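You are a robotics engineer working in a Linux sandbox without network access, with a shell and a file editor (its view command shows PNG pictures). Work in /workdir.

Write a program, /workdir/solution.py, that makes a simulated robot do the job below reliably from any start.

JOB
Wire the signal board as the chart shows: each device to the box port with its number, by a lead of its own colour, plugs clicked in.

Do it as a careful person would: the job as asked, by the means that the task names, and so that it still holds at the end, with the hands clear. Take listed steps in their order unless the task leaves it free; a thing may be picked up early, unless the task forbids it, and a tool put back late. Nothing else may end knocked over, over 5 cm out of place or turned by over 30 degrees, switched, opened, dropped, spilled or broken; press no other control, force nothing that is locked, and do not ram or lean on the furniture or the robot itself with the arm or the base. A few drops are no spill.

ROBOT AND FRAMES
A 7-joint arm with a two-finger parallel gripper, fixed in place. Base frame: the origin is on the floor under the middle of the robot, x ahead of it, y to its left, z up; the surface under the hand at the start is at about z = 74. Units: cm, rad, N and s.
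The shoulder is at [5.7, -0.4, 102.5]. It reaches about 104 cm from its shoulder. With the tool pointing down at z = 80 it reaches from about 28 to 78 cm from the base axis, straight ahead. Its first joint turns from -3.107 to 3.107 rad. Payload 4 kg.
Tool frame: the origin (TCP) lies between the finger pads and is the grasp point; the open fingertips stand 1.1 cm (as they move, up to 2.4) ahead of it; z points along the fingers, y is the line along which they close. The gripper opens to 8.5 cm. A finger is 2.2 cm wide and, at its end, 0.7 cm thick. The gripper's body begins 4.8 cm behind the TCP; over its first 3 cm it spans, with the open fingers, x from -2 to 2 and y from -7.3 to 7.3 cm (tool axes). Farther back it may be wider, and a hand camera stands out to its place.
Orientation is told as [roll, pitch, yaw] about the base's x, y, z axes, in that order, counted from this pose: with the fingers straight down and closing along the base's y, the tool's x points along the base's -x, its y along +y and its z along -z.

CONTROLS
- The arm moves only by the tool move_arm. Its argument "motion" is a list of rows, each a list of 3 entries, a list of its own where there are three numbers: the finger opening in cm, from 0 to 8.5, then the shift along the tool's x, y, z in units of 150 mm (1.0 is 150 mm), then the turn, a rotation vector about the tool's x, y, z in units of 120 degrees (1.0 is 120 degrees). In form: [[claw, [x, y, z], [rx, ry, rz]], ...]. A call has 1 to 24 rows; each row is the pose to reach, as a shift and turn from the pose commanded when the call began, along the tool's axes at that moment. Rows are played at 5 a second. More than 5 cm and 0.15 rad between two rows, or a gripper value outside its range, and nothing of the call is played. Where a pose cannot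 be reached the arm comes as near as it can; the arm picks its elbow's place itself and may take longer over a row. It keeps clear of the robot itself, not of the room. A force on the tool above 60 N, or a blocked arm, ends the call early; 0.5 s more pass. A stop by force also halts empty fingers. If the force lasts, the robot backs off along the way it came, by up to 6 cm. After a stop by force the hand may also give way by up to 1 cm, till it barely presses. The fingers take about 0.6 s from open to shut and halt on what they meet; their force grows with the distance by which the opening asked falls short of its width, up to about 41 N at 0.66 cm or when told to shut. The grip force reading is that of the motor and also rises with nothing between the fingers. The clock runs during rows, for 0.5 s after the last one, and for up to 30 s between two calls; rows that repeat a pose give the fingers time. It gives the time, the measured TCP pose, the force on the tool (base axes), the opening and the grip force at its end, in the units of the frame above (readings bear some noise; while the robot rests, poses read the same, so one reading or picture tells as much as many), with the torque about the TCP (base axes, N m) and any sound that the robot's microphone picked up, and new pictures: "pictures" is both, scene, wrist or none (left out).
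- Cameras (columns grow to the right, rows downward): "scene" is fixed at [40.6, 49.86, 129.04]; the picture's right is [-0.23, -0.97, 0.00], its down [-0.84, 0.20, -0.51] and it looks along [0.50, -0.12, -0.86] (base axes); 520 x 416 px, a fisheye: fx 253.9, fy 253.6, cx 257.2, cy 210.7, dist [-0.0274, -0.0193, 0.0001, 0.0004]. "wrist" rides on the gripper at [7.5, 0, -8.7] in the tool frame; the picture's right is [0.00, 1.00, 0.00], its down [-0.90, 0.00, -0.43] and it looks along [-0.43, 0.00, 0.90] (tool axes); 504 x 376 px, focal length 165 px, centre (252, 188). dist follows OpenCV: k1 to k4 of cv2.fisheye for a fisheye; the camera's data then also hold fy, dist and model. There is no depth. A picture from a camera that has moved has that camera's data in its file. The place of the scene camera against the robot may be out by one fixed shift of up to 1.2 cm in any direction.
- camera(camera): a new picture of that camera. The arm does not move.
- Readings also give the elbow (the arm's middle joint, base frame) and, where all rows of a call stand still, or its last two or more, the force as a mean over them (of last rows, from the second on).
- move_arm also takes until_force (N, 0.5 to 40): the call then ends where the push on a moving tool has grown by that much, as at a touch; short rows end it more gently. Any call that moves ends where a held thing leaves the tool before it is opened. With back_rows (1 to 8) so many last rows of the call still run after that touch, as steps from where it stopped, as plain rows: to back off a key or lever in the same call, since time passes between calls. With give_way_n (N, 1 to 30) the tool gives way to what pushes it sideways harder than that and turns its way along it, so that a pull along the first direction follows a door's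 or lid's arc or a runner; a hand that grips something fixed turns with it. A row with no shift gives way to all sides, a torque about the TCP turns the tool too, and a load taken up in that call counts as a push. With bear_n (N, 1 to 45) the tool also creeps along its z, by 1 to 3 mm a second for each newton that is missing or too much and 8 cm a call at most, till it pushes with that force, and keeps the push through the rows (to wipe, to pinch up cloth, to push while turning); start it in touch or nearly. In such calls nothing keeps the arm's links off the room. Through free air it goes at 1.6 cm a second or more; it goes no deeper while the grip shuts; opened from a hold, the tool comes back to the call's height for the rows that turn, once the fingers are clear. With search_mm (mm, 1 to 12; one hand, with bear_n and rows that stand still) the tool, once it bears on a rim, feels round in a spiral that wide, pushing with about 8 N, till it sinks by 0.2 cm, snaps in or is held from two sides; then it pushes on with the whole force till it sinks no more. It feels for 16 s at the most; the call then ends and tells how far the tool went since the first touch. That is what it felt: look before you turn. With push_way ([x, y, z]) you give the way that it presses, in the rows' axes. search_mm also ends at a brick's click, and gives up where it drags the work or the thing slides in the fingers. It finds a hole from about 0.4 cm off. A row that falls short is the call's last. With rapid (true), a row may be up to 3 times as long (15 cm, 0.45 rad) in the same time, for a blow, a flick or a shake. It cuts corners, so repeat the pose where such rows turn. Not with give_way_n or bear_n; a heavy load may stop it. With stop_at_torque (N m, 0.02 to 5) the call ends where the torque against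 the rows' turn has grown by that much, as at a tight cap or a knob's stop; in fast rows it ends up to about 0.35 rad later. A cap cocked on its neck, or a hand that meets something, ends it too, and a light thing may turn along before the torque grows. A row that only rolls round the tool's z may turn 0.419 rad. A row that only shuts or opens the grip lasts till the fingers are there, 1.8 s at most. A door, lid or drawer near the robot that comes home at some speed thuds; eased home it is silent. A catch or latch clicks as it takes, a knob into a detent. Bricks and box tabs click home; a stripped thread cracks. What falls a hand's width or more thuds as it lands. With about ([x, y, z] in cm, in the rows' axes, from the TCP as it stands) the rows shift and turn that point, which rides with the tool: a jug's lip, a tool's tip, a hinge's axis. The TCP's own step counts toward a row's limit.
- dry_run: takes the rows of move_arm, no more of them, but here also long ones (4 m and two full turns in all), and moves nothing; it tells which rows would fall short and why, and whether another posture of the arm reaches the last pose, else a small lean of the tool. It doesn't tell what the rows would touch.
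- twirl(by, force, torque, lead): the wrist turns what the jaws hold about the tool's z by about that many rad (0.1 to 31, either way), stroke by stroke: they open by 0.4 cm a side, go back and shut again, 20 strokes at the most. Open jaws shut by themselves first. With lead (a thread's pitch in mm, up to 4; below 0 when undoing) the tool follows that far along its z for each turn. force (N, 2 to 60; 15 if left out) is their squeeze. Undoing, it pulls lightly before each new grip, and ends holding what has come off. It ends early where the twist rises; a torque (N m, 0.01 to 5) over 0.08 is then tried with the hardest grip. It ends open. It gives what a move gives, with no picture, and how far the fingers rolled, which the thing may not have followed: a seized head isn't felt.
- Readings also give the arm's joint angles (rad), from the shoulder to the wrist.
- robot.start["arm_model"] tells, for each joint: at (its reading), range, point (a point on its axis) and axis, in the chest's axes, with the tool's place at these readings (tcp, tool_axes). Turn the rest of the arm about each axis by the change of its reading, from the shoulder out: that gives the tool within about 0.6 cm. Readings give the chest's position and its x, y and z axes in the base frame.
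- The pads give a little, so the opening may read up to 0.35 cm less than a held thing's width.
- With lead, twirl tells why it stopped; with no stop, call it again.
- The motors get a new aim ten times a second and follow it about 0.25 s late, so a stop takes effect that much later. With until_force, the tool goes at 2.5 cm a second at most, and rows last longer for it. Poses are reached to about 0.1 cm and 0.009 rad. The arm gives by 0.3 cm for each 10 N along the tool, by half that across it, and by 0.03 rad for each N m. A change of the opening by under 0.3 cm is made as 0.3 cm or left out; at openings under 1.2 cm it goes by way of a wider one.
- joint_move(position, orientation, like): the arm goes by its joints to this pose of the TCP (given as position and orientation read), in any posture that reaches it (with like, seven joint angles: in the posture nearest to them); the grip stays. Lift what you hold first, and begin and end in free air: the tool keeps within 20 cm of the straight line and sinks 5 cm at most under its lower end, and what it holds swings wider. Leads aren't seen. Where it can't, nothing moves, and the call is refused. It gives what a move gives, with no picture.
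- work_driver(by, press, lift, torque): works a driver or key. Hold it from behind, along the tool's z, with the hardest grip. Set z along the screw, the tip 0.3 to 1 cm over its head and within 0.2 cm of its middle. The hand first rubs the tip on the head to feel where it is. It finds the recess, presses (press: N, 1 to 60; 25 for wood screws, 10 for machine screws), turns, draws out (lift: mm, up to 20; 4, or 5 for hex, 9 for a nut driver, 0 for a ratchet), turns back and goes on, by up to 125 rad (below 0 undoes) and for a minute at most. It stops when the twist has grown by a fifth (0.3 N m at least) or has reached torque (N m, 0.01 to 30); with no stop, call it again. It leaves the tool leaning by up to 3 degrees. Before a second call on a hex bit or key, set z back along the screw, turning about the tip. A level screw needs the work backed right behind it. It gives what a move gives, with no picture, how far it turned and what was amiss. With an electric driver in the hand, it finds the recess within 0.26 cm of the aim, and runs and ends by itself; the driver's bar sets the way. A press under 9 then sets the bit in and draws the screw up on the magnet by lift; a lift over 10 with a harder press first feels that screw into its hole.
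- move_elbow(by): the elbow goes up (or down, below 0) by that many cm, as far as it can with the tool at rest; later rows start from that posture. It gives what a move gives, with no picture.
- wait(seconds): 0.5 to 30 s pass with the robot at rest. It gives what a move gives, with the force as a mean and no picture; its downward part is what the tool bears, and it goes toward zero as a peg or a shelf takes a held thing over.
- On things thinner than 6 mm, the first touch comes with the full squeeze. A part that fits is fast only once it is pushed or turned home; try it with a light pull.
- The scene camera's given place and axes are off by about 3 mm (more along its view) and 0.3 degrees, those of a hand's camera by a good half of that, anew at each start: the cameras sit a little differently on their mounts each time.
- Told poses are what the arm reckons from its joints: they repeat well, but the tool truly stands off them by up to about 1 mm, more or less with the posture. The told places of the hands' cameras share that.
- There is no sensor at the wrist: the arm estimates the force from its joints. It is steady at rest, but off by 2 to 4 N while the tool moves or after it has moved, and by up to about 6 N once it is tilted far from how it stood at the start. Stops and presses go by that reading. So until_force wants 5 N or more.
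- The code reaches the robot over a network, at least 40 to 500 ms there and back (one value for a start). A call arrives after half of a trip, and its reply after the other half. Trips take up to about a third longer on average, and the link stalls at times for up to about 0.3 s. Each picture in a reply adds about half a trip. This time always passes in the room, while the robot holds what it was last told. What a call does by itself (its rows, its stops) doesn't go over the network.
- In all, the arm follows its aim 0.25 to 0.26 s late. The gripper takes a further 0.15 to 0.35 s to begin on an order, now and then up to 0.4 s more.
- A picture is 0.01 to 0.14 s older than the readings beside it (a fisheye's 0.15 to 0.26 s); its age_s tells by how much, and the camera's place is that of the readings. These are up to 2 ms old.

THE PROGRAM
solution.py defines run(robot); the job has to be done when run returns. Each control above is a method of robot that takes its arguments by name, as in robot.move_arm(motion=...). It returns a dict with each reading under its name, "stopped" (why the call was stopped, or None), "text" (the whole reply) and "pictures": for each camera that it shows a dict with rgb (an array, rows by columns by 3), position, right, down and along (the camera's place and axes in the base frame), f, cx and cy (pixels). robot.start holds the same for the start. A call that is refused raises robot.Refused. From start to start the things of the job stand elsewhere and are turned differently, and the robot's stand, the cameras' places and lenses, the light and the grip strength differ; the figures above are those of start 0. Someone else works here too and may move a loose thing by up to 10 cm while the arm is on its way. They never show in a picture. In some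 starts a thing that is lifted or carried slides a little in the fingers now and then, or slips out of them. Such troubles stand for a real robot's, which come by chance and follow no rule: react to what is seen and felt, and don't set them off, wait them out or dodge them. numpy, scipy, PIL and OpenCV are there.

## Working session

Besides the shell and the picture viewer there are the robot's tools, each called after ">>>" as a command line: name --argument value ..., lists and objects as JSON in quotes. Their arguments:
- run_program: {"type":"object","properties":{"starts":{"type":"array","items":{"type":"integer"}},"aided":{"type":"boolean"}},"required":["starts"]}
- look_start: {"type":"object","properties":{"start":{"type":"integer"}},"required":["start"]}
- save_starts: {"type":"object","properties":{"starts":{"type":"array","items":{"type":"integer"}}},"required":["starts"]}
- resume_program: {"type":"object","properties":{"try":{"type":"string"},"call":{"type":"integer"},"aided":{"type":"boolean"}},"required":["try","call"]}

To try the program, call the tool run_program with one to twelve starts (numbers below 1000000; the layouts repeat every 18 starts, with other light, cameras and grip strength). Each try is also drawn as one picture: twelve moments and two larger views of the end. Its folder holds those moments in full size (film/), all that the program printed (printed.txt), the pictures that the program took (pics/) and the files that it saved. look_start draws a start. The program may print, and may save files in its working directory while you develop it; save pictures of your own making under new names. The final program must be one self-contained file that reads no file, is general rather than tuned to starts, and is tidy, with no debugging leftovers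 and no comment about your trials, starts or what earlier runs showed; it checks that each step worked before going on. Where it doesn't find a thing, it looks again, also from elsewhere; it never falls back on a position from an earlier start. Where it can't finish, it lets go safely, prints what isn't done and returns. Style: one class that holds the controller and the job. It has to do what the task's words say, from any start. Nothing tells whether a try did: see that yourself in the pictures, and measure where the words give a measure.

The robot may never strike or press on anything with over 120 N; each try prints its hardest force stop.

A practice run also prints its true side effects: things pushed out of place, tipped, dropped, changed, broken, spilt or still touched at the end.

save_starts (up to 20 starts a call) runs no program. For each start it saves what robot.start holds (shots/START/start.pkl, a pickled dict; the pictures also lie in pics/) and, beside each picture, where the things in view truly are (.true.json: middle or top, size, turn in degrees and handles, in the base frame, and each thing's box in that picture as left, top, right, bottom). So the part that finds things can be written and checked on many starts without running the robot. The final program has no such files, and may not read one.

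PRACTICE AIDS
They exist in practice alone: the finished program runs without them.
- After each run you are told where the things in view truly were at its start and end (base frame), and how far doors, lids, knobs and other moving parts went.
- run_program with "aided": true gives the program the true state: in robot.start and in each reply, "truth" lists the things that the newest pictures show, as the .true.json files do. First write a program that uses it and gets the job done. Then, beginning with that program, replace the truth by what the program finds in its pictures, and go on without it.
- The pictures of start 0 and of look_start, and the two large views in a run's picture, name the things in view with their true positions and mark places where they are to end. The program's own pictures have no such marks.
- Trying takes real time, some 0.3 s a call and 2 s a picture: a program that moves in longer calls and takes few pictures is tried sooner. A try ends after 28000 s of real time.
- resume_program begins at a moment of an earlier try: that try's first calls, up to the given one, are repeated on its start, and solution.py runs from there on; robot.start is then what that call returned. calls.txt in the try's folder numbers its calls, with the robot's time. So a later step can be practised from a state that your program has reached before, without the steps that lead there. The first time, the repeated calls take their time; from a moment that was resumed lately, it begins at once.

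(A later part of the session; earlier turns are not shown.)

```bash
cd /workdir && cat src/30_pictures* src/40_board* src/50_plugs*
```

```text
    # -------------------------------------------------------------- pictures

    def read_camera_mount(self, picture):
        axes = np.column_stack([picture["right"], picture["down"], picture["along"]])
        self.mount = Record(position=self.axes.T @ (picture["position"] - self.position),
                            axes=Rotation.from_matrix(self.axes.T @ axes).as_matrix())

    def shoot(self):
        """A wrist picture with the tool's pose and a mask of what the hand does not hide."""
        reply = self.robot.camera(camera="wrist")
        if "position" in reply:
            self.note(reply)
        picture = reply["pictures"]["wrist"]
        rgb = np.asarray(picture["rgb"], np.float32)
        rows, columns = np.indices(rgb.shape[:2])
        free = rows < picture["cy"] + 4 + 0.6 * np.maximum(np.abs(columns - picture["cx"]) - 50, 0)
        return Record(rgb=rgb, free=free.astype(np.float32), f=picture["f"], tcp=self.position, tool=self.axes, tints={},
                      centre=np.array([picture["cx"], picture["cy"]]) - 0.5)

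    def eye(self, shot, mount=None):
        mount = mount or self.mount
        return shot.tcp + shot.tool @ mount.position, shot.tool @ mount.axes

    def project(self, shot, points, mount=None):
        position, axes = self.eye(shot, mount)
        local = (points - position) @ axes
        return shot.centre + shot.f * local[..., :2] / np.maximum(local[..., 2:], 1e-3)

    def rays(self, shot, pixels):
        flat = (pixels - shot.centre) / shot.f
        return unit(np.concatenate([flat, np.ones_like(flat[..., :1])], -1) @ self.eye(shot)[1].T)

    def look(self, target, distance, heading, lean=0.0, strict=1.0):
        """Takes a picture of a point from about this distance and attitude; None if it can't."""
        shots = self.look_from([target], distance, heading, lean, strict)
        return shots and shots[0]

    def look_from(self, targets, distance, heading, lean, strict):
        """Takes a picture of each point, all in one attitude; None if it can't."""
        wishes = np.column_stack(grid([0, -0.5, 0.5, -1.0, 1.0, -1.6, 1.6], [0, 0.25, 0.5, 0.75, -0.25],
                                      [0, -0.25, 0.25, -0.5, 0.5], [0, 4, 9]))
        axes = attitude(np.array([heading, lean, 0]) + wishes[:, :3])
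        offsets = -(distance + wishes[:, 3:]) * axes[:, :, 2] - axes @ self.mount.position
        cost = strict * np.abs(wishes) @ [1.2, 3.0, 3.0, 0.25]
        order = np.argsort(cost)
        for batch in (order[:60], order):
            total = cost[batch] + np.max([self.pose_cost(target + offsets[batch], axes[batch], READY, margin=2.0)
                                          for target in targets], 0)
            if total.min() < cost[batch].max() + 1:
                break
        for k in batch[np.argsort(total)[:min(3, np.isfinite(total).sum())]]:
            shots = []
            for target in targets:
                if self.travel(target + offsets[k], axes[k], rest=2):
                    shots.append(self.shoot())
            if len(shots) == len(targets):
                return shots
        return None

    # ----------------------------------------------------------------- board

    @staticmethod
    def slot_v(slot):
        return PITCH * ((SLOTS - 1) / 2 - slot)

    def socket_local(self, socket):
        row, slot = socket
        return np.array([PORT_U if row == "port" else 0.0, self.slot_v(slot), 0.0])

    def socket_point(self, socket):
        return self.from_board(self.socket_local(socket))

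    def saturation(self, rgb):
        rgb = rgb / self.white
        return (rgb.max(-1) - rgb.min(-1)) / (rgb.max(-1) + 10)

    def read_white(self, shot):
        """Takes the tint of the bright table as the neutral colour."""
        pixels = shot.rgb[shot.free > 0]
        tint = np.median(pixels[pixels.mean(1) >= np.percentile(pixels.mean(1), 70)], axis=0)
        self.white = tint / tint.mean()

    def spot_board(self, shot):
        """Rough board pose from one picture, by matching its pattern from above; None if unseen."""
        scale = 3.0
        u, v = np.meshgrid(np.arange(-6, 12, 1 / scale), np.arange(-21, 21, 1 / scale), indexing="ij")
        across = np.abs((v + PITCH / 2) % PITCH - PITCH / 2)
        in_row = np.abs(v) < PITCH * SLOTS / 2
        device = in_row & (across < DEVICE_SPAN[2]) & (u > DEVICE_SPAN[0]) & (u < DEVICE_SPAN[1])
        label = in_row & (across < LABEL_SIZE / 2) & (
            np.minimum(np.abs(u - PORT_LABEL_U), np.abs(u - DEVICE_LABEL_U)) < LABEL_SIZE / 2)
        box = in_row & (u > BOX_SPAN[0]) & (u < BOX_SPAN[1])
        grey = np.where(label, 0.7, np.where(box, 0.15, np.where(device, 0.5, np.where(in_row, 0.45, 0.8))))
        patterns = [cv2.GaussianBlur(p.astype(np.float32), (0, 0), 1) for p in (grey, device & ~label)]
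        a, b = np.meshgrid(np.arange(-38, 38, 1 / scale), np.arange(-55, 55, 1 / scale), indexing="ij")
        images = (shot.rgb.mean(-1) * shot.free / 255, self.saturation(shot.rgb) * shot.free)
        best = (0.9, None)
        for height in self.table + BOARD_HEIGHT + np.array([0.0, -2.0, 2.0]):
            for heading in np.radians(np.arange(-30, 31, 2)):
                axes = turn(heading * UP)
                points = np.array([60.0, 0, height]) + np.stack([a, b, 0 * a], -1) @ axes.T
                pixels = self.project(shot, points)
                score = sum(correlate(sample(image, pixels), pattern, 0.04) for image, pattern in zip(images, patterns))
                peak = np.unravel_index(np.argmax(score), score.shape)
                if score[peak] > best[0]:
                    best = (score[peak], Record(origin=points[peak] + axes @ [6, 21, 0], axes=axes))
        return best[1]

    def patch(self, shot, image, centre, half, scale):
        """The image as seen from above on a square of the board's top, far side up."""
        steps = np.arange(half * scale, -half * scale - 1, -1) / scale
        u, v = np.meshgrid(steps, steps, indexing="ij")
        return sample(image, self.project(shot, self.from_board(centre + np.stack([u, v, 0 * u], -1))))

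    def sight_marks(self, shot, search):
        """Pairs of a board point and its pixel, for the labels and holes that show clearly."""
        scale, pairs = 20, []
        pale = 1 - self.saturation(shot.rgb)
        bright = shot.rgb.mean(-1) / np.percentile(shot.rgb, 95)
        steps = np.arange(-34, 35) / scale
        u, v = np.meshgrid(steps, steps)
        inset, radius = LABEL_SIZE / 2 - np.maximum(np.abs(u), np.abs(v)), np.hypot(u, v)[16:-16, 16:-16]
        square, disc = (edge * np.exp(-(edge / 0.16) ** 2) for edge in (inset, 0.5 - radius))
        ring = (1 - ((radius - 0.47) / 0.15) ** 2) * np.exp(-0.5 * ((radius - 0.47) / 0.15) ** 2)
        for row, image, pattern, floor in ((PORT_LABEL_U, bright, square, 0.1), (DEVICE_LABEL_U, pale, square, 0.1),
                                           (0.0, pale, disc, 0.1), (PORT_U, bright, ring, 0.02)):
            for slot in range(SLOTS):
                point, half = np.array([row, self.slot_v(slot), 0]), len(pattern) // 2 / scale + search
                if self.patch(shot, shot.free, point, half, 2).min() < 0.9:
                    continue
                score = correlate(self.patch(shot, image, point, half, scale), pattern, floor)
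                offset, height = peak(score)
                if offset is not None and height > 0.1:
                    seen = point + np.append(len(score) // 2 - offset, 0) / scale
                    pairs.append((point, self.project(shot, self.from_board(seen))))
        return pairs

    def feel_height(self):
        """The height of the box's top, by a light touch of the shut fingers; None if there is none."""
        spot = self.from_board([PORT_U - 1.2, self.slot_v(3.5), 0]) + FINGER_END * UP
        axes = attitude([heading_of(spot), 0.0, 0.0])
        self.opening = 1.3
        felt = None
        if self.travel(spot + 2.0 * UP, axes, rest=2):
            self.glide(spot + 0.8 * UP, rest=1)
            if not self.glide(spot - 1.2 * UP, step=0.15, until_force=6):
                felt = self.position[2] - FINGER_END
            self.glide(spot + 5 * UP, opening=READY)
        return felt

    def calibrate(self, shots, height):
        """Fits the board's pose and the camera's mount to the marks in these pictures and the felt height."""
        mount, board, change = self.mount, self.board, np.zeros(10)

        def misfit(change, views):
            self.mount = Record(position=mount.position + mount.axes @ change[:3], axes=mount.axes @ turn(change[3:6]))
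            self.board = Record(origin=board.origin + change[6:9], axes=turn(change[9] * UP) @ board.axes)
            errors = [(self.project(shot, self.from_board(points)) - pixels).ravel() for shot, points, pixels in views]
            errors.append(np.full(9, 0.0 if height is None else (self.board.origin[2] - height) / 0.06))
            return np.concatenate([np.concatenate(errors) / 0.8, change[:3] / [0.15, 0.15, 0.35], change[3:6] / 0.002])

        for search in (1.1, 0.4):
            sighted = [(shot, self.sight_marks(shot, search)) for shot in shots]
            views = [(shot, *map(np.array, zip(*pairs))) for shot, pairs in sighted if pairs]
            if sum(len(points) for _, points, _ in views) < 50:
                return False
            change = least_squares(misfit, change, loss="soft_l1", args=(views,)).x
            errors = misfit(change, views)
        self.table = self.board.origin[2] - BOARD_HEIGHT
        return np.median(np.abs(errors)) < 0.7

    def find_chart(self, shot):
        """Places the chart, as an obstacle, by its row of coloured tiles."""
        image = self.saturation(shot.rgb) * shot.free
        slope, width = np.arange(0.5, 13, 0.5), np.arange(-60, 60, 0.5)
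        tiles = np.outer((slope > CHART_TILES[0]) & (slope < CHART_TILES[1]),
                         np.abs(np.arange(-22, 22.1, 0.5)) < CHART_TILES[2]).astype(np.float32)
        distances, best = np.arange(14, 56, 0.7), 0.5
        for heading in np.radians(np.arange(-40, 41, 2.5)):
            axes = self.board.axes @ turn(heading * UP) @ turn([0, CHART_LEAN, 0])
            feet = self.from_board([0, 0, -BOARD_HEIGHT]) + np.outer(distances, np.cross(axes[:, 1], UP))
            points = feet[:, None, None] + slope[:, None, None] * axes[:, 2] + width[:, None] * axes[:, 1]
            strips = sample(image, self.project(shot, points)).reshape(-1, len(width))
            score = correlate(strips, tiles, 0.1)[::len(slope)]
            row, column = np.unravel_index(np.argmax(score), score.shape)
            if score[row, column] > best:
                best = score[row, column]
                self.chart = Record(origin=feet[row] + (width[column] + 22) * axes[:, 1], axes=axes,
                                    low=(-0.8, -CHART_SIZE[0] / 2 - 1, -12), high=(16, CHART_SIZE[0] / 2 + 1, CHART_SIZE[1] + 1))
        return best > 0.5

    def find_edge(self, shot):
        """Notes where the table's front edge runs."""
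        u, v = np.meshgrid(np.arange(PLATE_SPAN[0] - 1, -45, -0.25), np.arange(-40, 40, 0.5), indexing="ij")
        pixels = self.project(shot, self.from_board(np.stack([u, v, 0 * u - BOARD_HEIGHT], -1)))
        colour = np.median(sample(shot.rgb, pixels), axis=1)
        near = np.median(colour[:20], axis=0)
        beyond = np.abs(colour - near).mean(1) > 0.3 * near.mean()
        self.edge = u[np.argmax(beyond) if beyond.any() else -1, 0]

    def read_wiring(self, shots):
        """One wire for each device: its socket, the port with the same number and its colour."""
        likeness, votes, tints = np.zeros((SLOTS, SLOTS)), np.zeros((SLOTS, SLOTS)), np.zeros((SLOTS, len(COLOURS)))
        for shot in shots:
            def label(row, slot, half):
                point = np.array([row, self.slot_v(slot), 0])
                if self.patch(shot, shot.free, point, LABEL_SIZE / 2, 4).min() > 0.9:
                    return self.patch(shot, shot.rgb.mean(-1), point, half, 10)
                return None

            ports = [label(PORT_LABEL_U, slot, 1.0) for slot in range(SLOTS)]
            for slot in range(SLOTS):
                device = label(DEVICE_LABEL_U, slot, 1.2)
                if device is None:
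                    continue
                top = self.from_board([[-0.9, self.slot_v(slot) + side, 0] for side in (-0.9, 0.9)])
                tints[slot] += [sample(self.tint(shot, colour), self.project(shot, top)).sum() for colour in COLOURS]
                for number, port in enumerate(ports):
                    if port is not None:
                        likeness[slot, number] += correlate(device, port, 2.0).max()
                        votes[slot, number] += 1
        likeness /= np.maximum(votes, 1)
        numbers = linear_sum_assignment(-likeness)[1]
        if likeness[np.arange(SLOTS), numbers].min() < 0.75 or tints.max(1).min() < 1:
            return None
        return [Record(device=("device", slot), port=("port", int(number)), colour=COLOURS[np.argmax(tints[slot])],
                       end=None, bend=0, inwards=0.0, others=[], places=[], styles=STEEP, moves=0, steps=0)
                for slot, number in enumerate(numbers)]

    # ----------------------------------------------------------------- plugs

    def tint(self, shot, colour):
        """How surely each pixel has this colour of lead, or is as "dark" as a pin, from 0 to 1."""
        if colour not in shot.tints:
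            red, green, blue = np.moveaxis(shot.rgb / self.white, -1, 0)
            top = np.maximum(np.maximum(red, green), blue)
            light = np.percentile(top[shot.free > 0], 80)
            if colour == "dark":
                shot.tints[colour] = ramp(top / light, 0.75, 0.25).astype(np.float32)
            else:
                excess = {"yellow": np.minimum(red - blue, 1.3 * (green - blue)) - 1.5 * np.maximum(green - red, 0),
                          "blue": np.minimum(blue - red, 1.7 * (blue - green)),
                          "red": np.minimum(red - blue, 1.3 * (red - green) - 0.6 * np.maximum(green - blue, 0))}[colour]
                shot.tints[colour] = ramp(excess / (top + 0.1 * light), 0.12, 0.5).astype(np.float32)
        return shot.tints[colour]

    def from_above(self, shot, image, middle, reach, scale, height):
        """The image laid on a level square at that height, and the places of its cells."""
        steps = np.arange(-reach * scale, reach * scale + 1) / scale
        x, y = np.meshgrid(steps + middle[0], steps + middle[1], indexing="ij")
        points = np.stack([x, y, 0 * x + height], -1)
        return sample(image, self.project(shot, points)), points

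    def plug_score(self, shot, colour, centres, ways):
        """How much each pose looks like a plug in the picture: about 1 for a clear one."""
        sight = unit(centres - self.eye(shot)[0])
        side = unit(np.cross(ways, sight))
        frame = np.stack([ways, side, np.cross(ways, side)], -2)

        def mean(name, spots):
            pixels = self.project(shot, centres[..., None, :] + np.array(spots) @ frame)
            return (sample(self.tint(shot, name), pixels) * sample(shot.free, pixels)).mean(-1)

        barrel = mean(colour, [(s, k, np.sqrt(0.64 - k * k)) for s in (-0.85, 0, 0.85) for k in (-0.55, 0, 0.55)])
        beside = mean(colour, [(s, k, 0) for s in (-0.8, 0, 0.8) for k in (-1.2, 1.2)] + [(-2.2, -0.9, 0), (-2.2, 0.9, 0)])
        nut = mean(colour, [(1.75, -0.3, 0.7), (1.75, 0.3, 0.7), (2.7, 0, 0.3)])
        boot = mean(colour, [(-1.8, 0, 0.3), (-2.3, 0, 0.2)])
        pin = mean("dark", [(2.6, 0, 0.3), (2.9, 0, 0.2)])
        around = mean("dark", [(2.9, -1.0, 0), (2.9, 1.0, 0)])
        return barrel * (0.45 + 0.15 * boot + 0.4 * pin) - 0.4 * beside - 0.4 * nut - 0.1 * around

    def spot_plugs(self, shot, colours=COLOURS, height=None):
        """The plugs in one picture, taken to lie level at this height."""
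        scale, found = 5, []
        height = self.table + PLUG_RADIUS if height is None else height
        eye = self.eye(shot)[0]
        middle = eye + shot.tool[:, 2] * (eye[2] - height) / max(-shot.tool[2, 2], 0.5)
        ways = level(np.radians(np.arange(0, 360, 10)))
        shifts = np.array([(x, y, 0) for x in np.arange(-0.8, 0.81, 0.2) for y in np.arange(-0.8, 0.81, 0.2)])
        for colour in colours:
            view, points = self.from_above(shot, self.tint(shot, colour) * shot.free, middle, 36, scale, height)
            depth = cv2.distanceTransform((view > 0.45).astype(np.uint8), cv2.DIST_L2, 5) / scale
            depth[(depth > 1.9) | (length(points - eye) > 2.0 * (eye[2] - height)) | self.hidden(points, eye)] = 0
            for _ in range(24):
                cell = np.unravel_index(np.argmax(depth), depth.shape)
                if depth[cell] < 0.55:
                    break
                depth[length(points - points[cell]) < 1.5] = 0
                centres, tried = np.broadcast_arrays(points[cell] + shifts[:, None], ways)
                score = self.plug_score(shot, colour, centres, tried)
                best = np.unravel_index(np.argmax(score), score.shape)
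                if score[best] > 0.55:
                    found.append(Record(colour=colour, centre=centres[best], way=tried[best], score=score[best]))
        return self.distinct(found)

    def hidden(self, points, eye):
        """Which points the devices or the chart cover, seen from the eye."""
        covered = np.zeros(points.shape[:-1], bool)
        start, ends = self.to_board(eye), self.to_board(points)
        for height in (0.0, -1.0, -2.0, -3.0):
            crossing = start + (ends - start) * ((height - start[2]) / (ends[..., 2:] - start[2]))
            covered |= ((np.abs(crossing[..., 1]) < PITCH * SLOTS / 2) & (crossing[..., 0] < DEVICE_SPAN[1])
                        & (crossing[..., 0] > DEVICE_SPAN[0] - (1.0 if height < 0 else 0)) & (ends[..., 2] < height))
        if self.chart is not None:
            start, ends = ((p - self.chart.origin) @ self.chart.axes for p in (eye, points))
            crossing = start + (ends - start) * (start[0] / (start[0] - ends[..., :1] - 1e-6))
            covered |= (ends[..., 0] > 0) & (np.abs(crossing[..., 1]) < CHART_SIZE[0] / 2)
        return covered | (np.abs(self.to_board(points)[..., 1]) > 62)

    @staticmethod
    def distinct(plugs):
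        kept = []
        for plug in sorted(plugs, key=lambda p: -p.score):
            if all(length(plug.centre - other.centre) > 1.45 for other in kept):
                kept.append(plug)
        return kept

    def outline_distance(self, shot, pixels, centre, way, part):
        """Signed distance, in pixels, from the outline of one part of a plug."""
        frame = axes_from(way, np.cross(way, centre - self.eye(shot)[0]))
        circle = level(np.arange(16) * np.pi / 8) @ frame.T
        rims = self.project(shot, np.concatenate([centre + place * way + radius * circle for place, radius in part]))
        corners = rims[cv2.convexHull(rims.astype(np.float32), returnPoints=False)[:, 0]]
        normals = unit(np.roll(corners, -1, 0) - corners) @ [[0, -1], [1, 0]]
        return (pixels @ normals.T - (corners * normals).sum(1)).max(1)

    def fit_plug(self, shots, plug, stiffness, side=None):
        """Fits a plug's outline to the pictures.

        Its pose changes along, across and above itself, then in yaw and pitch; the
        stiffness tells how firmly each of these five is held to the given pose.
        """
        side = unit(np.cross(UP, plug.way)) if side is None else side
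        frame = np.array([plug.way, side, np.cross(plug.way, side)])

        def pose(change):
            return plug.centre + change[:3] @ frame, unit(frame[0] + change[3:] @ frame[1:] / TIP)

        def misfit(change, views):
            centre, way = pose(change)
            errors = [change * stiffness]
            for shot, pixels, tint, dark, weight in views:
                barrel, boot, nut, pin = (ramp(self.outline_distance(shot, pixels, centre, way, part), 1.2, -1.2)
                                          for part in (BARREL, BOOT, NUT, PIN))
                facing = np.dot(way, self.eye(shot)[0] - centre) > 0
                body = np.maximum(barrel, boot) * (1 - nut * facing)
                errors += [weight[0] * (body - tint), weight[1] * (1 - nut) * (pin - dark)]
            return np.concatenate(errors)

        change = np.zeros(5)
        for margin in (0.7, 0.35):
            centre, way = pose(change)
            views = []
            for shot in shots:
                size = shot.f / np.dot(centre - self.eye(shot)[0], self.eye(shot)[1][:, 2])
                steps = np.arange(-int(5 * size), 5 * size, max(1, int(size / 7)))
                pixels = np.round(self.project(shot, centre)) + np.stack(np.meshgrid(steps, steps), -1).reshape(-1, 2)
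                gap = [self.outline_distance(shot, pixels, centre, way, part) / size for part in (BARREL, NUT, PIN)]
                weight = np.array([gap[0] < margin, (gap[2] < margin) & (gap[1] > 0.1) & (gap[0] > 0.1)])
                weight = weight * sample(shot.free, pixels) * (steps[1] - steps[0]) * 7 / size
                used = weight.any(0)
                if used.any():
                    views.append((shot, pixels[used], *(sample(self.tint(shot, name), pixels[used])
                                                        for name in (plug.colour, "dark")), weight[:, used]))
            change = least_squares(misfit, change, args=(views,), loss="soft_l1", f_scale=0.5, max_nfev=12, xtol=1e-3).x
        centre, way = pose(change)
        score = min(self.plug_score(shot, plug.colour, centre, way) for shot in shots)
        return Record(colour=plug.colour, centre=centre, way=way, score=score, change=change)

    def measure(self, shots, colour, around, reach):
        """The plugs of this colour near a point, in any attitude, from two pictures."""
        def best_of(centres, ways):
            centres, ways = np.broadcast_arrays(centres[:, None], ways)
            score = sum(self.plug_score(shot, colour, centres, ways) for shot in shots) / len(shots)
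            score[centres[..., 2] + TIP * ways[..., 2] < self.table] = 0
            best = np.unravel_index(np.argmax(score), score.shape)
            return Record(colour=colour, centre=centres[best], way=ways[best], score=score[best])

        def directions(headings, pitches):
            headings, pitches = grid(headings, pitches)
            return np.cos(pitches)[:, None] * level(headings) + np.sin(pitches)[:, None] * UP

        eye, height = self.eye(shots[0])[0], self.table + PLUG_RADIUS
        view, points = self.from_above(shots[0], self.tint(shots[0], colour) * shots[0].free, around, int(reach) + 4, 5, height)
        depth = cv2.distanceTransform((view > 0.45).astype(np.uint8), cv2.DIST_L2, 5) / 5
        solid = cv2.erode(self.tint(shots[1], colour), np.ones((5, 5)))
        shifts = np.column_stack(grid(*[[-0.6, -0.3, 0, 0.3, 0.6]] * 2, [-0.3, 0, 0.3]))
        found = []
        for _ in range(40):
            cell = np.unravel_index(np.argmax(depth), depth.shape)
            if depth[cell] < 0.55:
                break
            depth[length(points - points[cell]) < 1.0] = 0
            centres = points[cell] + np.outer(np.arange(0, 9, 0.35), (eye - points[cell]) / (eye[2] - height))
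            centres = centres[(sample(solid, self.project(shots[1], centres)) > 0.5) & (self.fixture_gap(centres) > -0.3)
                              & (length((centres - around)[:, :2]) < reach + 1)]
            if len(centres):
                plug = best_of(centres, directions(np.radians(np.arange(0, 360, 15)), np.radians(np.arange(-75, 31, 15))))
                if plug.score > 0.35:
                    near = np.array([-0.15, 0, 0.15])
                    found.append(best_of(plug.centre + shifts, directions(heading_of(plug.way) + near, np.arcsin(plug.way[2]) + near)))
        plugs = [self.fit_plug(shots, plug, 1.0) for plug in self.distinct(found)[:5] if plug.score > 0.55]
        for k, plug in enumerate(plugs):
            if plug.centre[2] < height + 0.15 and abs(plug.way[2]) < 0.1:
                flat = Record(colour=colour, centre=np.append(plug.centre[:2], height), way=level(heading_of(plug.way)))
                plugs[k] = self.fit_plug(shots, flat, np.array([1, 1, 1000, 1, 1000]))
        return self.distinct([plug for plug in plugs if plug.score > 0.7 and self.fixture_gap(plug.centre) > -0.3])

    def in_clear_view(self, shot, points):
        eye = self.eye(shot)[0]
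        pixels = self.project(shot, points)
        inside = (np.abs(pixels - shot.centre) < shot.centre - 12).all(-1) & (sample(shot.free, pixels - [0, -10]) > 0.9)
        return inside & (length(points - eye) < 1.7 * (eye[2] - self.table)) & ~self.hidden(points, eye)

    def take_stock(self, shot):
        """Brings the list of loose plugs and the map of what lies on the table up to date."""
        found = [plug for plug in self.spot_plugs(shot) if plug.score > 0.65 and self.fixture_gap(plug.centre) > 0.5]
        unseen = [plug for plug in self.loose if not self.in_clear_view(shot, plug.centre)]
        self.loose = self.distinct(found + unseen)
        coloured = cv2.dilate(np.max([self.tint(shot, colour) for colour in COLOURS], 0), np.ones((3, 3)))
        seen = self.in_clear_view(shot, self.ground)
        self.clutter[seen] = sample(coloured, self.project(shot, self.ground[seen])) > 0.5
        return found

    def room_at(self, points):
        """Distance on the table to the nearest lead seen there."""
        room = cv2.distanceTransform((~self.clutter).astype(np.uint8), cv2.DIST_L2, 5) * 0.4
        return sample(room, (points - self.ground[0, 0]) @ self.board.axes[:, 1::-1] / 0.4)
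```

```bash
cd /workdir && cat src/60_grasp*
```

```text
    # -------------------------------------------------------------- grasping

    @staticmethod
    def grasp_poses(centres, ways, leans, flips, skews, rolls, bites):
        """Tool poses that pinch a plug's barrel with a corner of the pads.

        The fingers lean towards the camera's side, which is that of the plug's tip
        or, flipped, of its tail; they may be skewed and rolled against the plug,
        and they reach past its axis by the bite.
        """
        pitch = np.arcsin(np.clip(ways[..., 2], -1, 1)) * (1 - 2 * flips)
        heading = heading_of(ways) + np.pi * flips + skews
        axes = (attitude(np.stack([heading, pitch, rolls], -1)) @ DOWN_AXES
                @ attitude(np.stack([0 * leans, leans, 0 * leans], -1)))
        slope = np.maximum(np.abs(np.sin(leans)), 1e-6)
        inward = np.minimum(bites / slope / 2, FINGER_HALF_WIDTH)
        spot = np.stack([np.sign(leans) * (inward - FINGER_HALF_WIDTH), 0 * leans,
                         FINGER_END - (bites - inward * slope) / np.cos(leans)], -1)
        return centres - (axes @ spot[..., None])[..., 0], axes

    def pose_cost(self, positions, axes, opening, margin=0.0, floor=0.1, shyness=2.5):
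        """Cost of hand poses by reach and clearance; inf where one is not possible."""
        points, radii = self.hand_at(positions, axes, opening, with_plug=False)
        gap = self.fixture_gap(points) - radii - margin
        low = points[..., 2] - radii - self.table - 1.5 * margin
        cost = np.full(len(positions), np.inf)
        free = (gap[:, :PADS].min(1) > 0.1) & (gap[:, PADS:].min(1) > 0.4) & (low.min(1) > floor)
        if free.any():
            joints, awkward = self.postures(positions[free], axes[free])
            cost[free] = (awkward + np.where(self.arm_gap(joints) > 1, 0, np.inf) + ramp(gap[free].min(1), 1.2, 0)
                          + shyness * self.tangle(points[free], radii).max(1))
        return cost

    @staticmethod
    def way_back(axes, way):
        """The direction in which fingers with these axes leave a plug without sweeping along it."""
        fingers = axes[..., 2]
        return unit(0.8 * unit((fingers @ way)[..., None] * way - fingers) - fingers + 0.5 * UP)

    def plan_grasp(self, plug, styles, by_pin=False):
        """The best grasp of a plug in one of these styles; all but the rough ones are fit for plugging."""
        raised = plug.centre[2] > self.table + PLUG_RADIUS + 0.2
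        for_plugging = styles is not ROUGH
        places, openings = [0, 1.3], (READY, READY - 0.6)
        if for_plugging:
            places = [GRIP_PLACE, GRIP_PLACE + 0.4]
            skews, rolls, bites = ([0, -10, 10], range(-180, 180, 15), [BITE, 0.9]) if raised else ([0, -8, 8], [0], [BITE])
        elif by_pin:
            places, openings, skews, rolls, bites = [2.8, 3.05, 3.35], (1.3,), [0], [0], [BITE]
        elif raised:
            skews, rolls, bites = [0], range(-180, 180, 20), [0.4, 0.9]
        else:
            skews, rolls, bites = [0, -12, 12, -24, 24, -34, 34], [0, -9, 9], [BITE, 0.35]
        style, places, skews, rolls, bites = grid(range(len(styles)), places, np.radians(skews), np.radians(rolls), bites)
        leans, flips, wish = np.array(styles)[style].T
        wish = (wish + (places - places[0]) / np.ptp(places) + (8 if for_plugging else 4) * np.abs(skews)
                + 2.5 * np.abs(rolls) * length(plug.way[:2]) + 2 * (bites.max() - bites) + 2 * by_pin)
        positions, axes = self.grasp_poses(plug.centre + np.outer(places, plug.way), plug.way, np.radians(leans),
                                           flips, skews, rolls, bites)
        cost = np.array([wish + openings[0] - opening + self.pose_cost(positions, axes, opening)
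                         + self.crowding(plug, positions, axes, opening + 2.0 * np.abs(skews), by_pin) for opening in openings])
        starts = positions + 5 * self.way_back(axes, plug.way)
        hopeful = cost.min(0) < min(cost.min() + 5, 20)
        cost[:, ~hopeful] = np.inf
        if hopeful.any():
            cost[:, hopeful] += self.pose_cost(starts[hopeful], axes[hopeful], READY, shyness=1.0)
        narrow, best = np.unravel_index(np.argmin(cost), cost.shape)
        if not np.isfinite(cost[narrow, best]):
            return None
        return Record(position=positions[best], axes=axes[best], cost=cost[narrow, best], for_plugging=for_plugging,
                      flat=not raised, opening=openings[narrow] + 2.0 * abs(skews[best]),
                      width=2 * (PIN[0][1] if by_pin else PLUG_RADIUS),
                      info=np.array([leans[best], *np.degrees([skews[best], rolls[best]]), bites[best], places[best], openings[narrow], cost[narrow, best]]))

    def missed(self, plug):
        """How often a plug at this place could not be measured or taken."""
        return sum(length(plug.centre - point) < 2.2 for point in self.misses)

    def forgive(self, place):
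        """Drops the misses at a place whose plug has been moved."""
        self.misses = [point for point in self.misses if length(point - place) > 3]

    def any_grasp(self, plug, styles):
        """A grasp fit for plugging, unless a rough one, by the barrel or the pin, is much better or has yet to be tried."""
        missed, best = self.missed(plug), None
        for number, (kind, by_pin, extra) in enumerate(((styles, False, 0.0), (ROUGH, False, 4.0), (ROUGH, True, 4.0))):
            extra += 10 * (missed > 0 and number != missed % 3)
            grasp = self.plan_grasp(plug, kind, by_pin) if best is None or best.cost > extra + 1 else None
            if grasp and (best is None or grasp.cost + extra < best.cost):
                best = grasp
                best.cost += extra
        if best:
            best.cost += 1.5 * missed
        return best

    def bend_of(self, plug):
        """1 where the lead's other plug lies to the right of this one, -1 to the left, 0 if unknown."""
        right = np.cross(plug.way, UP)
        mates = [other.centre - plug.centre for other in self.loose if other.colour == plug.colour
                 and 1.5 < length(other.centre - plug.centre) < 7 and other.way @ plug.way > 0.6]
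        return np.sign(min(mates, key=lambda m: abs(m @ plug.way) + abs(length(m) - 3.4)) @ right) if mates else 0

    @staticmethod
    def plug_gap(points, plug):
        """About how far points are from a plug and the start of its cable."""
        along = (points - plug.centre) @ plug.way
        aside = length(points - plug.centre - along[..., None] * plug.way)
        return np.min([np.maximum(aside - max(near[1], far[1]), np.maximum(near[0] - along, along - far[0]))
                       for near, far in (CABLE, BOOT, BARREL, NUT, PIN)], 0)

    def crowding(self, plug, positions, axes, openings, by_pin):
        """Grows where the fingertips would come down on leads, or on plugs next to this one."""
        balls = self.hand_balls(0.0)[:PADS]
        spread = balls[:, :3] + np.sign(balls[:, 1:2]) * openings[:, None, None] * [0, 0.5, 0]
        points, radii = positions[:, None] + spread @ np.swapaxes(axes, -1, -2), balls[:, 3]
        low = ramp(points[..., 2] - radii - self.table, 1.5, 0.3) * (radii > 0)
        cost = 8 * (low * (self.room_at(points) < 0.15)).sum(1) / np.maximum(low.sum(1), 4)
        for other in [p for p in self.loose if 1.3 < length((p.centre - plug.centre)[:2]) < 8] + [plug] * by_pin:
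            cost += 14 * ramp((self.plug_gap(points, other) - radii).min(1), 0.12, -0.35)
        return cost

    def inspect(self, colour, point, side, reach, heading, base, lean=0.2):
        """The plugs of this colour within reach of a point, measured from two places."""
        shots = self.look_from([point - base * side, point + base * side], 16 + 0.5 * reach, heading, lean, 0.6)
        if shots is None:
            return []
        self.take_stock(shots[1])
        plugs = self.measure(shots, colour, point, reach)
        for plug in plugs:
            self.forget(plug)
        self.loose += plugs
        for plug in plugs:
            self.trace("measured", self.to_board(plug.centre) + [0, 0, 4], np.degrees([heading_of(plug.way), np.arcsin(plug.way[2])]), plug.score)
        return plugs

    def forget(self, plug):
        self.loose = [other for other in self.loose if length((other.centre - plug.centre)[:2]) > 1.5]

    def feel_table(self):
        """Lowers the fingertips till they are just clear of the table, and gives its height."""
        position, axes = self.aim
        self.glide(position - 0.6 * UP, step=0.08, until_force=5.5)
        points, radii = self.hand_at(self.position, self.axes, self.opening)
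        height = (points[:, 2] - radii).min()
        if height > self.table + 0.25:
            self.trace("MET table", height - self.table, self.reply["ft_force"], self.reply["stopped"])
            raise Trouble("the fingers met something beside the plug")
        self.glide(np.append(position[:2], self.position[2] + 0.08), axes)
        return height

    def pinch(self, plug, grasp, tolerance):
        """Closes the fingers on a measured plug, if they get this near to the planned pose."""
        if self.popped:
            raise Trouble("a plug was heard to come out")
        self.opening = grasp.opening
        back = self.way_back(grasp.axes, plug.way)
        if not self.travel(grasp.position + 5 * back, grasp.axes):
            raise Trouble("the plug is out of reach")
        self.glide(grasp.position + 1.2 * back, step=1.2)
        self.glide(grasp.position, step=0.3, rest=1, until_force=9)
        if length(self.position - grasp.position) > tolerance:
            self.trace("MET", self.position - grasp.position, back, np.array(self.reply["ft_force"]), self.reply["stopped"], grasp.info, "call", self.robot.n)
            raise Trouble("the fingers met something beside the plug")
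        if grasp.flat and grasp.for_plugging:
            plug.centre[2] += self.feel_table() - self.table
        self.trace("closing")
        width = self.grip(0.0)
        way = self.axes.T @ plug.way
        centre = self.axes.T @ (plug.centre - self.position)
        self.trace("grip", width, self.reply["grip_force"], centre, way, grasp.info, np.degrees(angles_of(self.axes)))
        if abs(width - grasp.width) > (0.16 if grasp.for_plugging else 0.12 + 0.22 * grasp.width):
            raise Trouble("the fingers did not close on the plug alone")
        self.held = Record(colour=plug.colour, centre=centre * [1, 0, 1], way=unit(way * [1, 0, 1]), width=grasp.width)

    def take(self, plug, grasp):
        """Pinches a loose plug and lifts it a little."""
        self.misses.append(plug.centre.copy())
        self.pinch(plug, grasp, 0.3 if grasp.flat else 0.42)
        self.forgive(plug.centre)
        self.forget(plug)
        self.glide(grasp.position + 3 * UP, step=1.0)
        self.check_hold()

    def plan_cable_grasp(self, plug):
        """A stretch of cable behind a plug, with room for the fingers on both sides, and a grasp for it."""
        side, behind = level(heading_of(plug.way) + np.pi / 2), plug.centre - 6 * plug.way
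        shots = self.look_from([behind - 3.5 * side, behind + 3.5 * side], 17, heading_of(behind), 0.1, 0.6)
        if shots is None:
            return None, None
        self.take_stock(shots[1])
        back, across, heights, skews = grid(np.arange(4, 13, 0.75), np.arange(-4, 4.01, 0.125), [0.3, 0.8, 1.3],
                                            np.radians(np.arange(-48, 49, 12)))
        centres = plug.centre + np.outer(back, np.cross(UP, side)) + np.outer(across, side)
        centres[:, 2] = self.table + heights
        ways = level(heading_of(plug.way) + skews)

        def tints(colours, offsets):
            spots = np.column_stack(grid([-1.1, 0, 1.1], offsets)) @ np.stack([ways, np.cross(UP, ways)], 1)
            pixels = [self.project(shot, centres[:, None] + spots) for shot in shots]
            return np.array([sample(sum(self.tint(shot, colour) for colour in colours) * shot.free, where).mean(1)
                             for shot, where in zip(shots, pixels)])

        score = (tints([plug.colour], [-0.15, 0.15]).min(0) - 3 * tints(COLOURS, [-1.4, -0.7, 0.7, 1.4]).max(0)
                 - 0.02 * back - 0.03 * np.abs(across))
        kept, style = grid(np.argsort(-score)[:40], range(len(ROUGH)))
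        leans, flips, wish = np.array(ROUGH)[style].T
        positions, axes = self.grasp_poses(centres[kept], ways[kept], np.radians(leans), flips, 0 * leans, 0 * leans,
                                           heights[kept] - 0.12)
        cost = (np.where(score[kept] > 0.2, -10 * score[kept], np.inf) + 3 * wish
                + sum(self.pose_cost(positions + rise * UP, axes, 1.3) for rise in (0, 5)))
        best = int(np.argmin(cost))
        self.trace("cable", score[kept[best]], back[kept[best]], across[kept[best]], heights[kept[best]], cost[best])
        if not np.isfinite(cost[best]):
            return None, None
        return (Record(colour=plug.colour, centre=centres[kept[best]], way=ways[kept[best]]),
                Record(position=positions[best], axes=axes[best], opening=1.3, width=CABLE_PINCHED,
                       flat=True, for_plugging=False, info=leans[best]))

    def draw_aside(self, plug):
        """Draws a plug that is hard to get at into the open by its cable; gives its new place, or None if it can't."""
        cable, grasp = self.plan_cable_grasp(plug)
        if cable is None:
            return None
        self.take(cable, grasp)
        shifts = 5.5 * level(np.radians(np.arange(0, 360, 20)))
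        places = plug.centre + shifts
        room = np.min([self.room_at(places), self.fixture_gap(places), self.to_board(places)[:, 0] - self.edge - 3], 0)
        cost = self.pose_cost(grasp.position + shifts + UP, np.array([grasp.axes] * len(shifts)), READY) - 2 * room
        shift = shifts[np.argmin(cost)] * np.isfinite(cost.min())
        self.glide(grasp.position + shift + 2 * UP, step=1.0)
        self.glide(grasp.position + shift + 0.5 * UP, step=0.3, until_force=7)
        self.withdraw()
        self.forgive(plug.centre)
        self.trace("drawn", shift)
        return plug.centre + shift

    def still_holds(self):
        return abs(self.reply["grip_width"] - self.held.width) < 0.12 + 0.27 * self.held.width

    def check_hold(self):
        if not self.still_holds():
            raise Trouble("the plug slipped out of the fingers")

    def withdraw(self):
        """Opens the fingers and draws them back a little."""
        self.grip(max(self.opening, READY))
        self.held = None
        self.glide(self.aim[0] + 2 * UP - 3 * self.axes[:, 2], step=1.5)

    def set_down(self, centres, ways, cost, styles, bend=0):
        """Lets go of the held plug in the best of these poses from which it can be taken in the best style.

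        It is brought in from the side of its mate, so that the two are drawn apart.
        """
        cost = cost + sum(3 * (length(centres - point) < 4) for point in self.misses)
        order = np.argsort(cost)[:500]
        centres, ways, zero = centres[order], ways[order], np.zeros(len(order))
        lean, flip, _ = min(styles, key=lambda style: style[2])
        positions, axes = self.grasp_poses(centres, ways, zero + np.radians(lean), zero + flip, zero, zero, zero + BITE)
        cost = cost[order] + self.pose_cost(positions, axes, READY) + self.pose_cost(positions + 5 * UP, axes, READY)
        kept, tips = grid(np.argsort(cost)[:120], [0.0, 0.45, -0.45])
        centres, ways = centres[kept], ways[kept]
        side = np.sign(self.held.way[0])
        lean = np.pi / 2 - np.arctan2(abs(self.held.way[0]), self.held.way[2]) + np.arcsin(ways[:, 2]) - tips
        axes = attitude(np.column_stack([heading_of(ways) + np.pi * (side < 0), side * lean, 0 * lean]))
        positions = centres - axes @ self.held.centre + np.outer(0.15 + 1.8 * np.abs(tips), UP)
        starts = positions + 3.5 * UP + 6 * bend * unit(np.cross(ways, UP))
        cost = (cost[kept] + 3 * np.abs(tips) + self.pose_cost(positions, axes, READY, floor=-1.0)
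                + self.pose_cost(starts, axes, READY))
        for best in np.argsort(cost)[:4]:
            if np.isfinite(cost[best]) and self.travel(starts[best], axes[best]):
                self.glide(positions[best] + 1.5 * UP, step=1.0)
                self.glide(positions[best], step=0.3, until_force=7)
                self.withdraw()
                self.trace("set down", self.to_board(centres[best]), np.degrees(heading_of(ways[best])), tips[best], cost[best])
                return centres[best]
        raise Trouble("there is no place to lay the plug")

    def lay_within_reach(self, styles, bend):
        """Lays a loose lead's plug on a free spot where it can be taken for plugging; gives that spot."""
        start, way = self.position + self.axes @ self.held.centre, self.axes @ self.held.way
        now = heading_of(way) if abs(way[2]) < 0.9 else angles_of(self.axes)[0]
        u, v, heading = grid(np.arange(self.edge + 6, 24, 3.0), np.arange(-48, 49, 3.0), np.radians(np.arange(-100, 101, 20)))
        centres, ways = self.from_board(np.column_stack([u, v, 0 * u + PLUG_RADIUS - BOARD_HEIGHT])), level(heading)
        mates = centres + 4 * bend * np.cross(ways, UP)
        room = np.min([np.minimum(self.room_at(spots), self.fixture_gap(spots))
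                       for spots in [centres + s * ways for s in (-4, -1, 2, 4)] + [mates]], 0)
        wrist = centres - 27 * ways - self.arm.point[0]
        cost = (length(centres - start) / 10 + 0.7 * np.abs(wrap(heading - now)) + 6 * ramp(room, 4.0, 1.5)
                + 8 * ramp(length(wrist[:, :2]), 62, 72) + 3 * ramp(length(centres[:, :2]), 62, 76)
                + sum(4 * ramp(self.to_board(spots)[:, 0], self.edge + 11, self.edge - 3) ** 2 * 3
                      for spots in (centres, mates - 14 * ways, mates + 2 * ways)))
        return self.set_down(centres, ways, np.where(room > 1.5, cost, np.inf), styles, bend)

    def stand_free_end(self, wire):
        """Stands a lead's second plug on its tip, along the board's front and at a new place; gives that place.

        It keeps its angle to the line from the first plug, so that it does not spring back.
        """
        anchor, = self.seated_of(wire)
        base, start = self.socket_point(anchor), self.position + self.axes @ self.held.centre
        twist = np.clip(wrap(heading_of(self.axes @ self.held.way) - heading_of(start - base)), -0.8, 0.8)
        u, aside, skew = grid(self.lane() + np.array([1.5, 0, -1.5]), np.arange(-12, 13, 2.0), [-0.25, 0, 0.25])
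        tips = self.from_board(np.column_stack([u, self.slot_v(anchor[1]) + aside, 0 * u + 0.4 - BOARD_HEIGHT]))
        ways = unit(level(heading_of(tips - base) + twist + skew) - 0.37 * UP)
        cost = (np.abs(length(tips - base) - 14) / 3 + length(tips - start) / 15 + 2 * np.abs(skew)
                + 3 * ramp(np.abs(ways @ self.board.axes[:, 0]), 0.5, 0.95)
                + 6 * ramp(self.room_at(tips - 1.5 * ways), 4.0, 1.0)
                + sum(3 * ramp(length(tips - TIP * ways - place), 6, 2) for place in wire.places))
        wire.places.append(self.set_down(tips - TIP * ways, ways, cost, wire.styles))
        return wire.places[-1]
```

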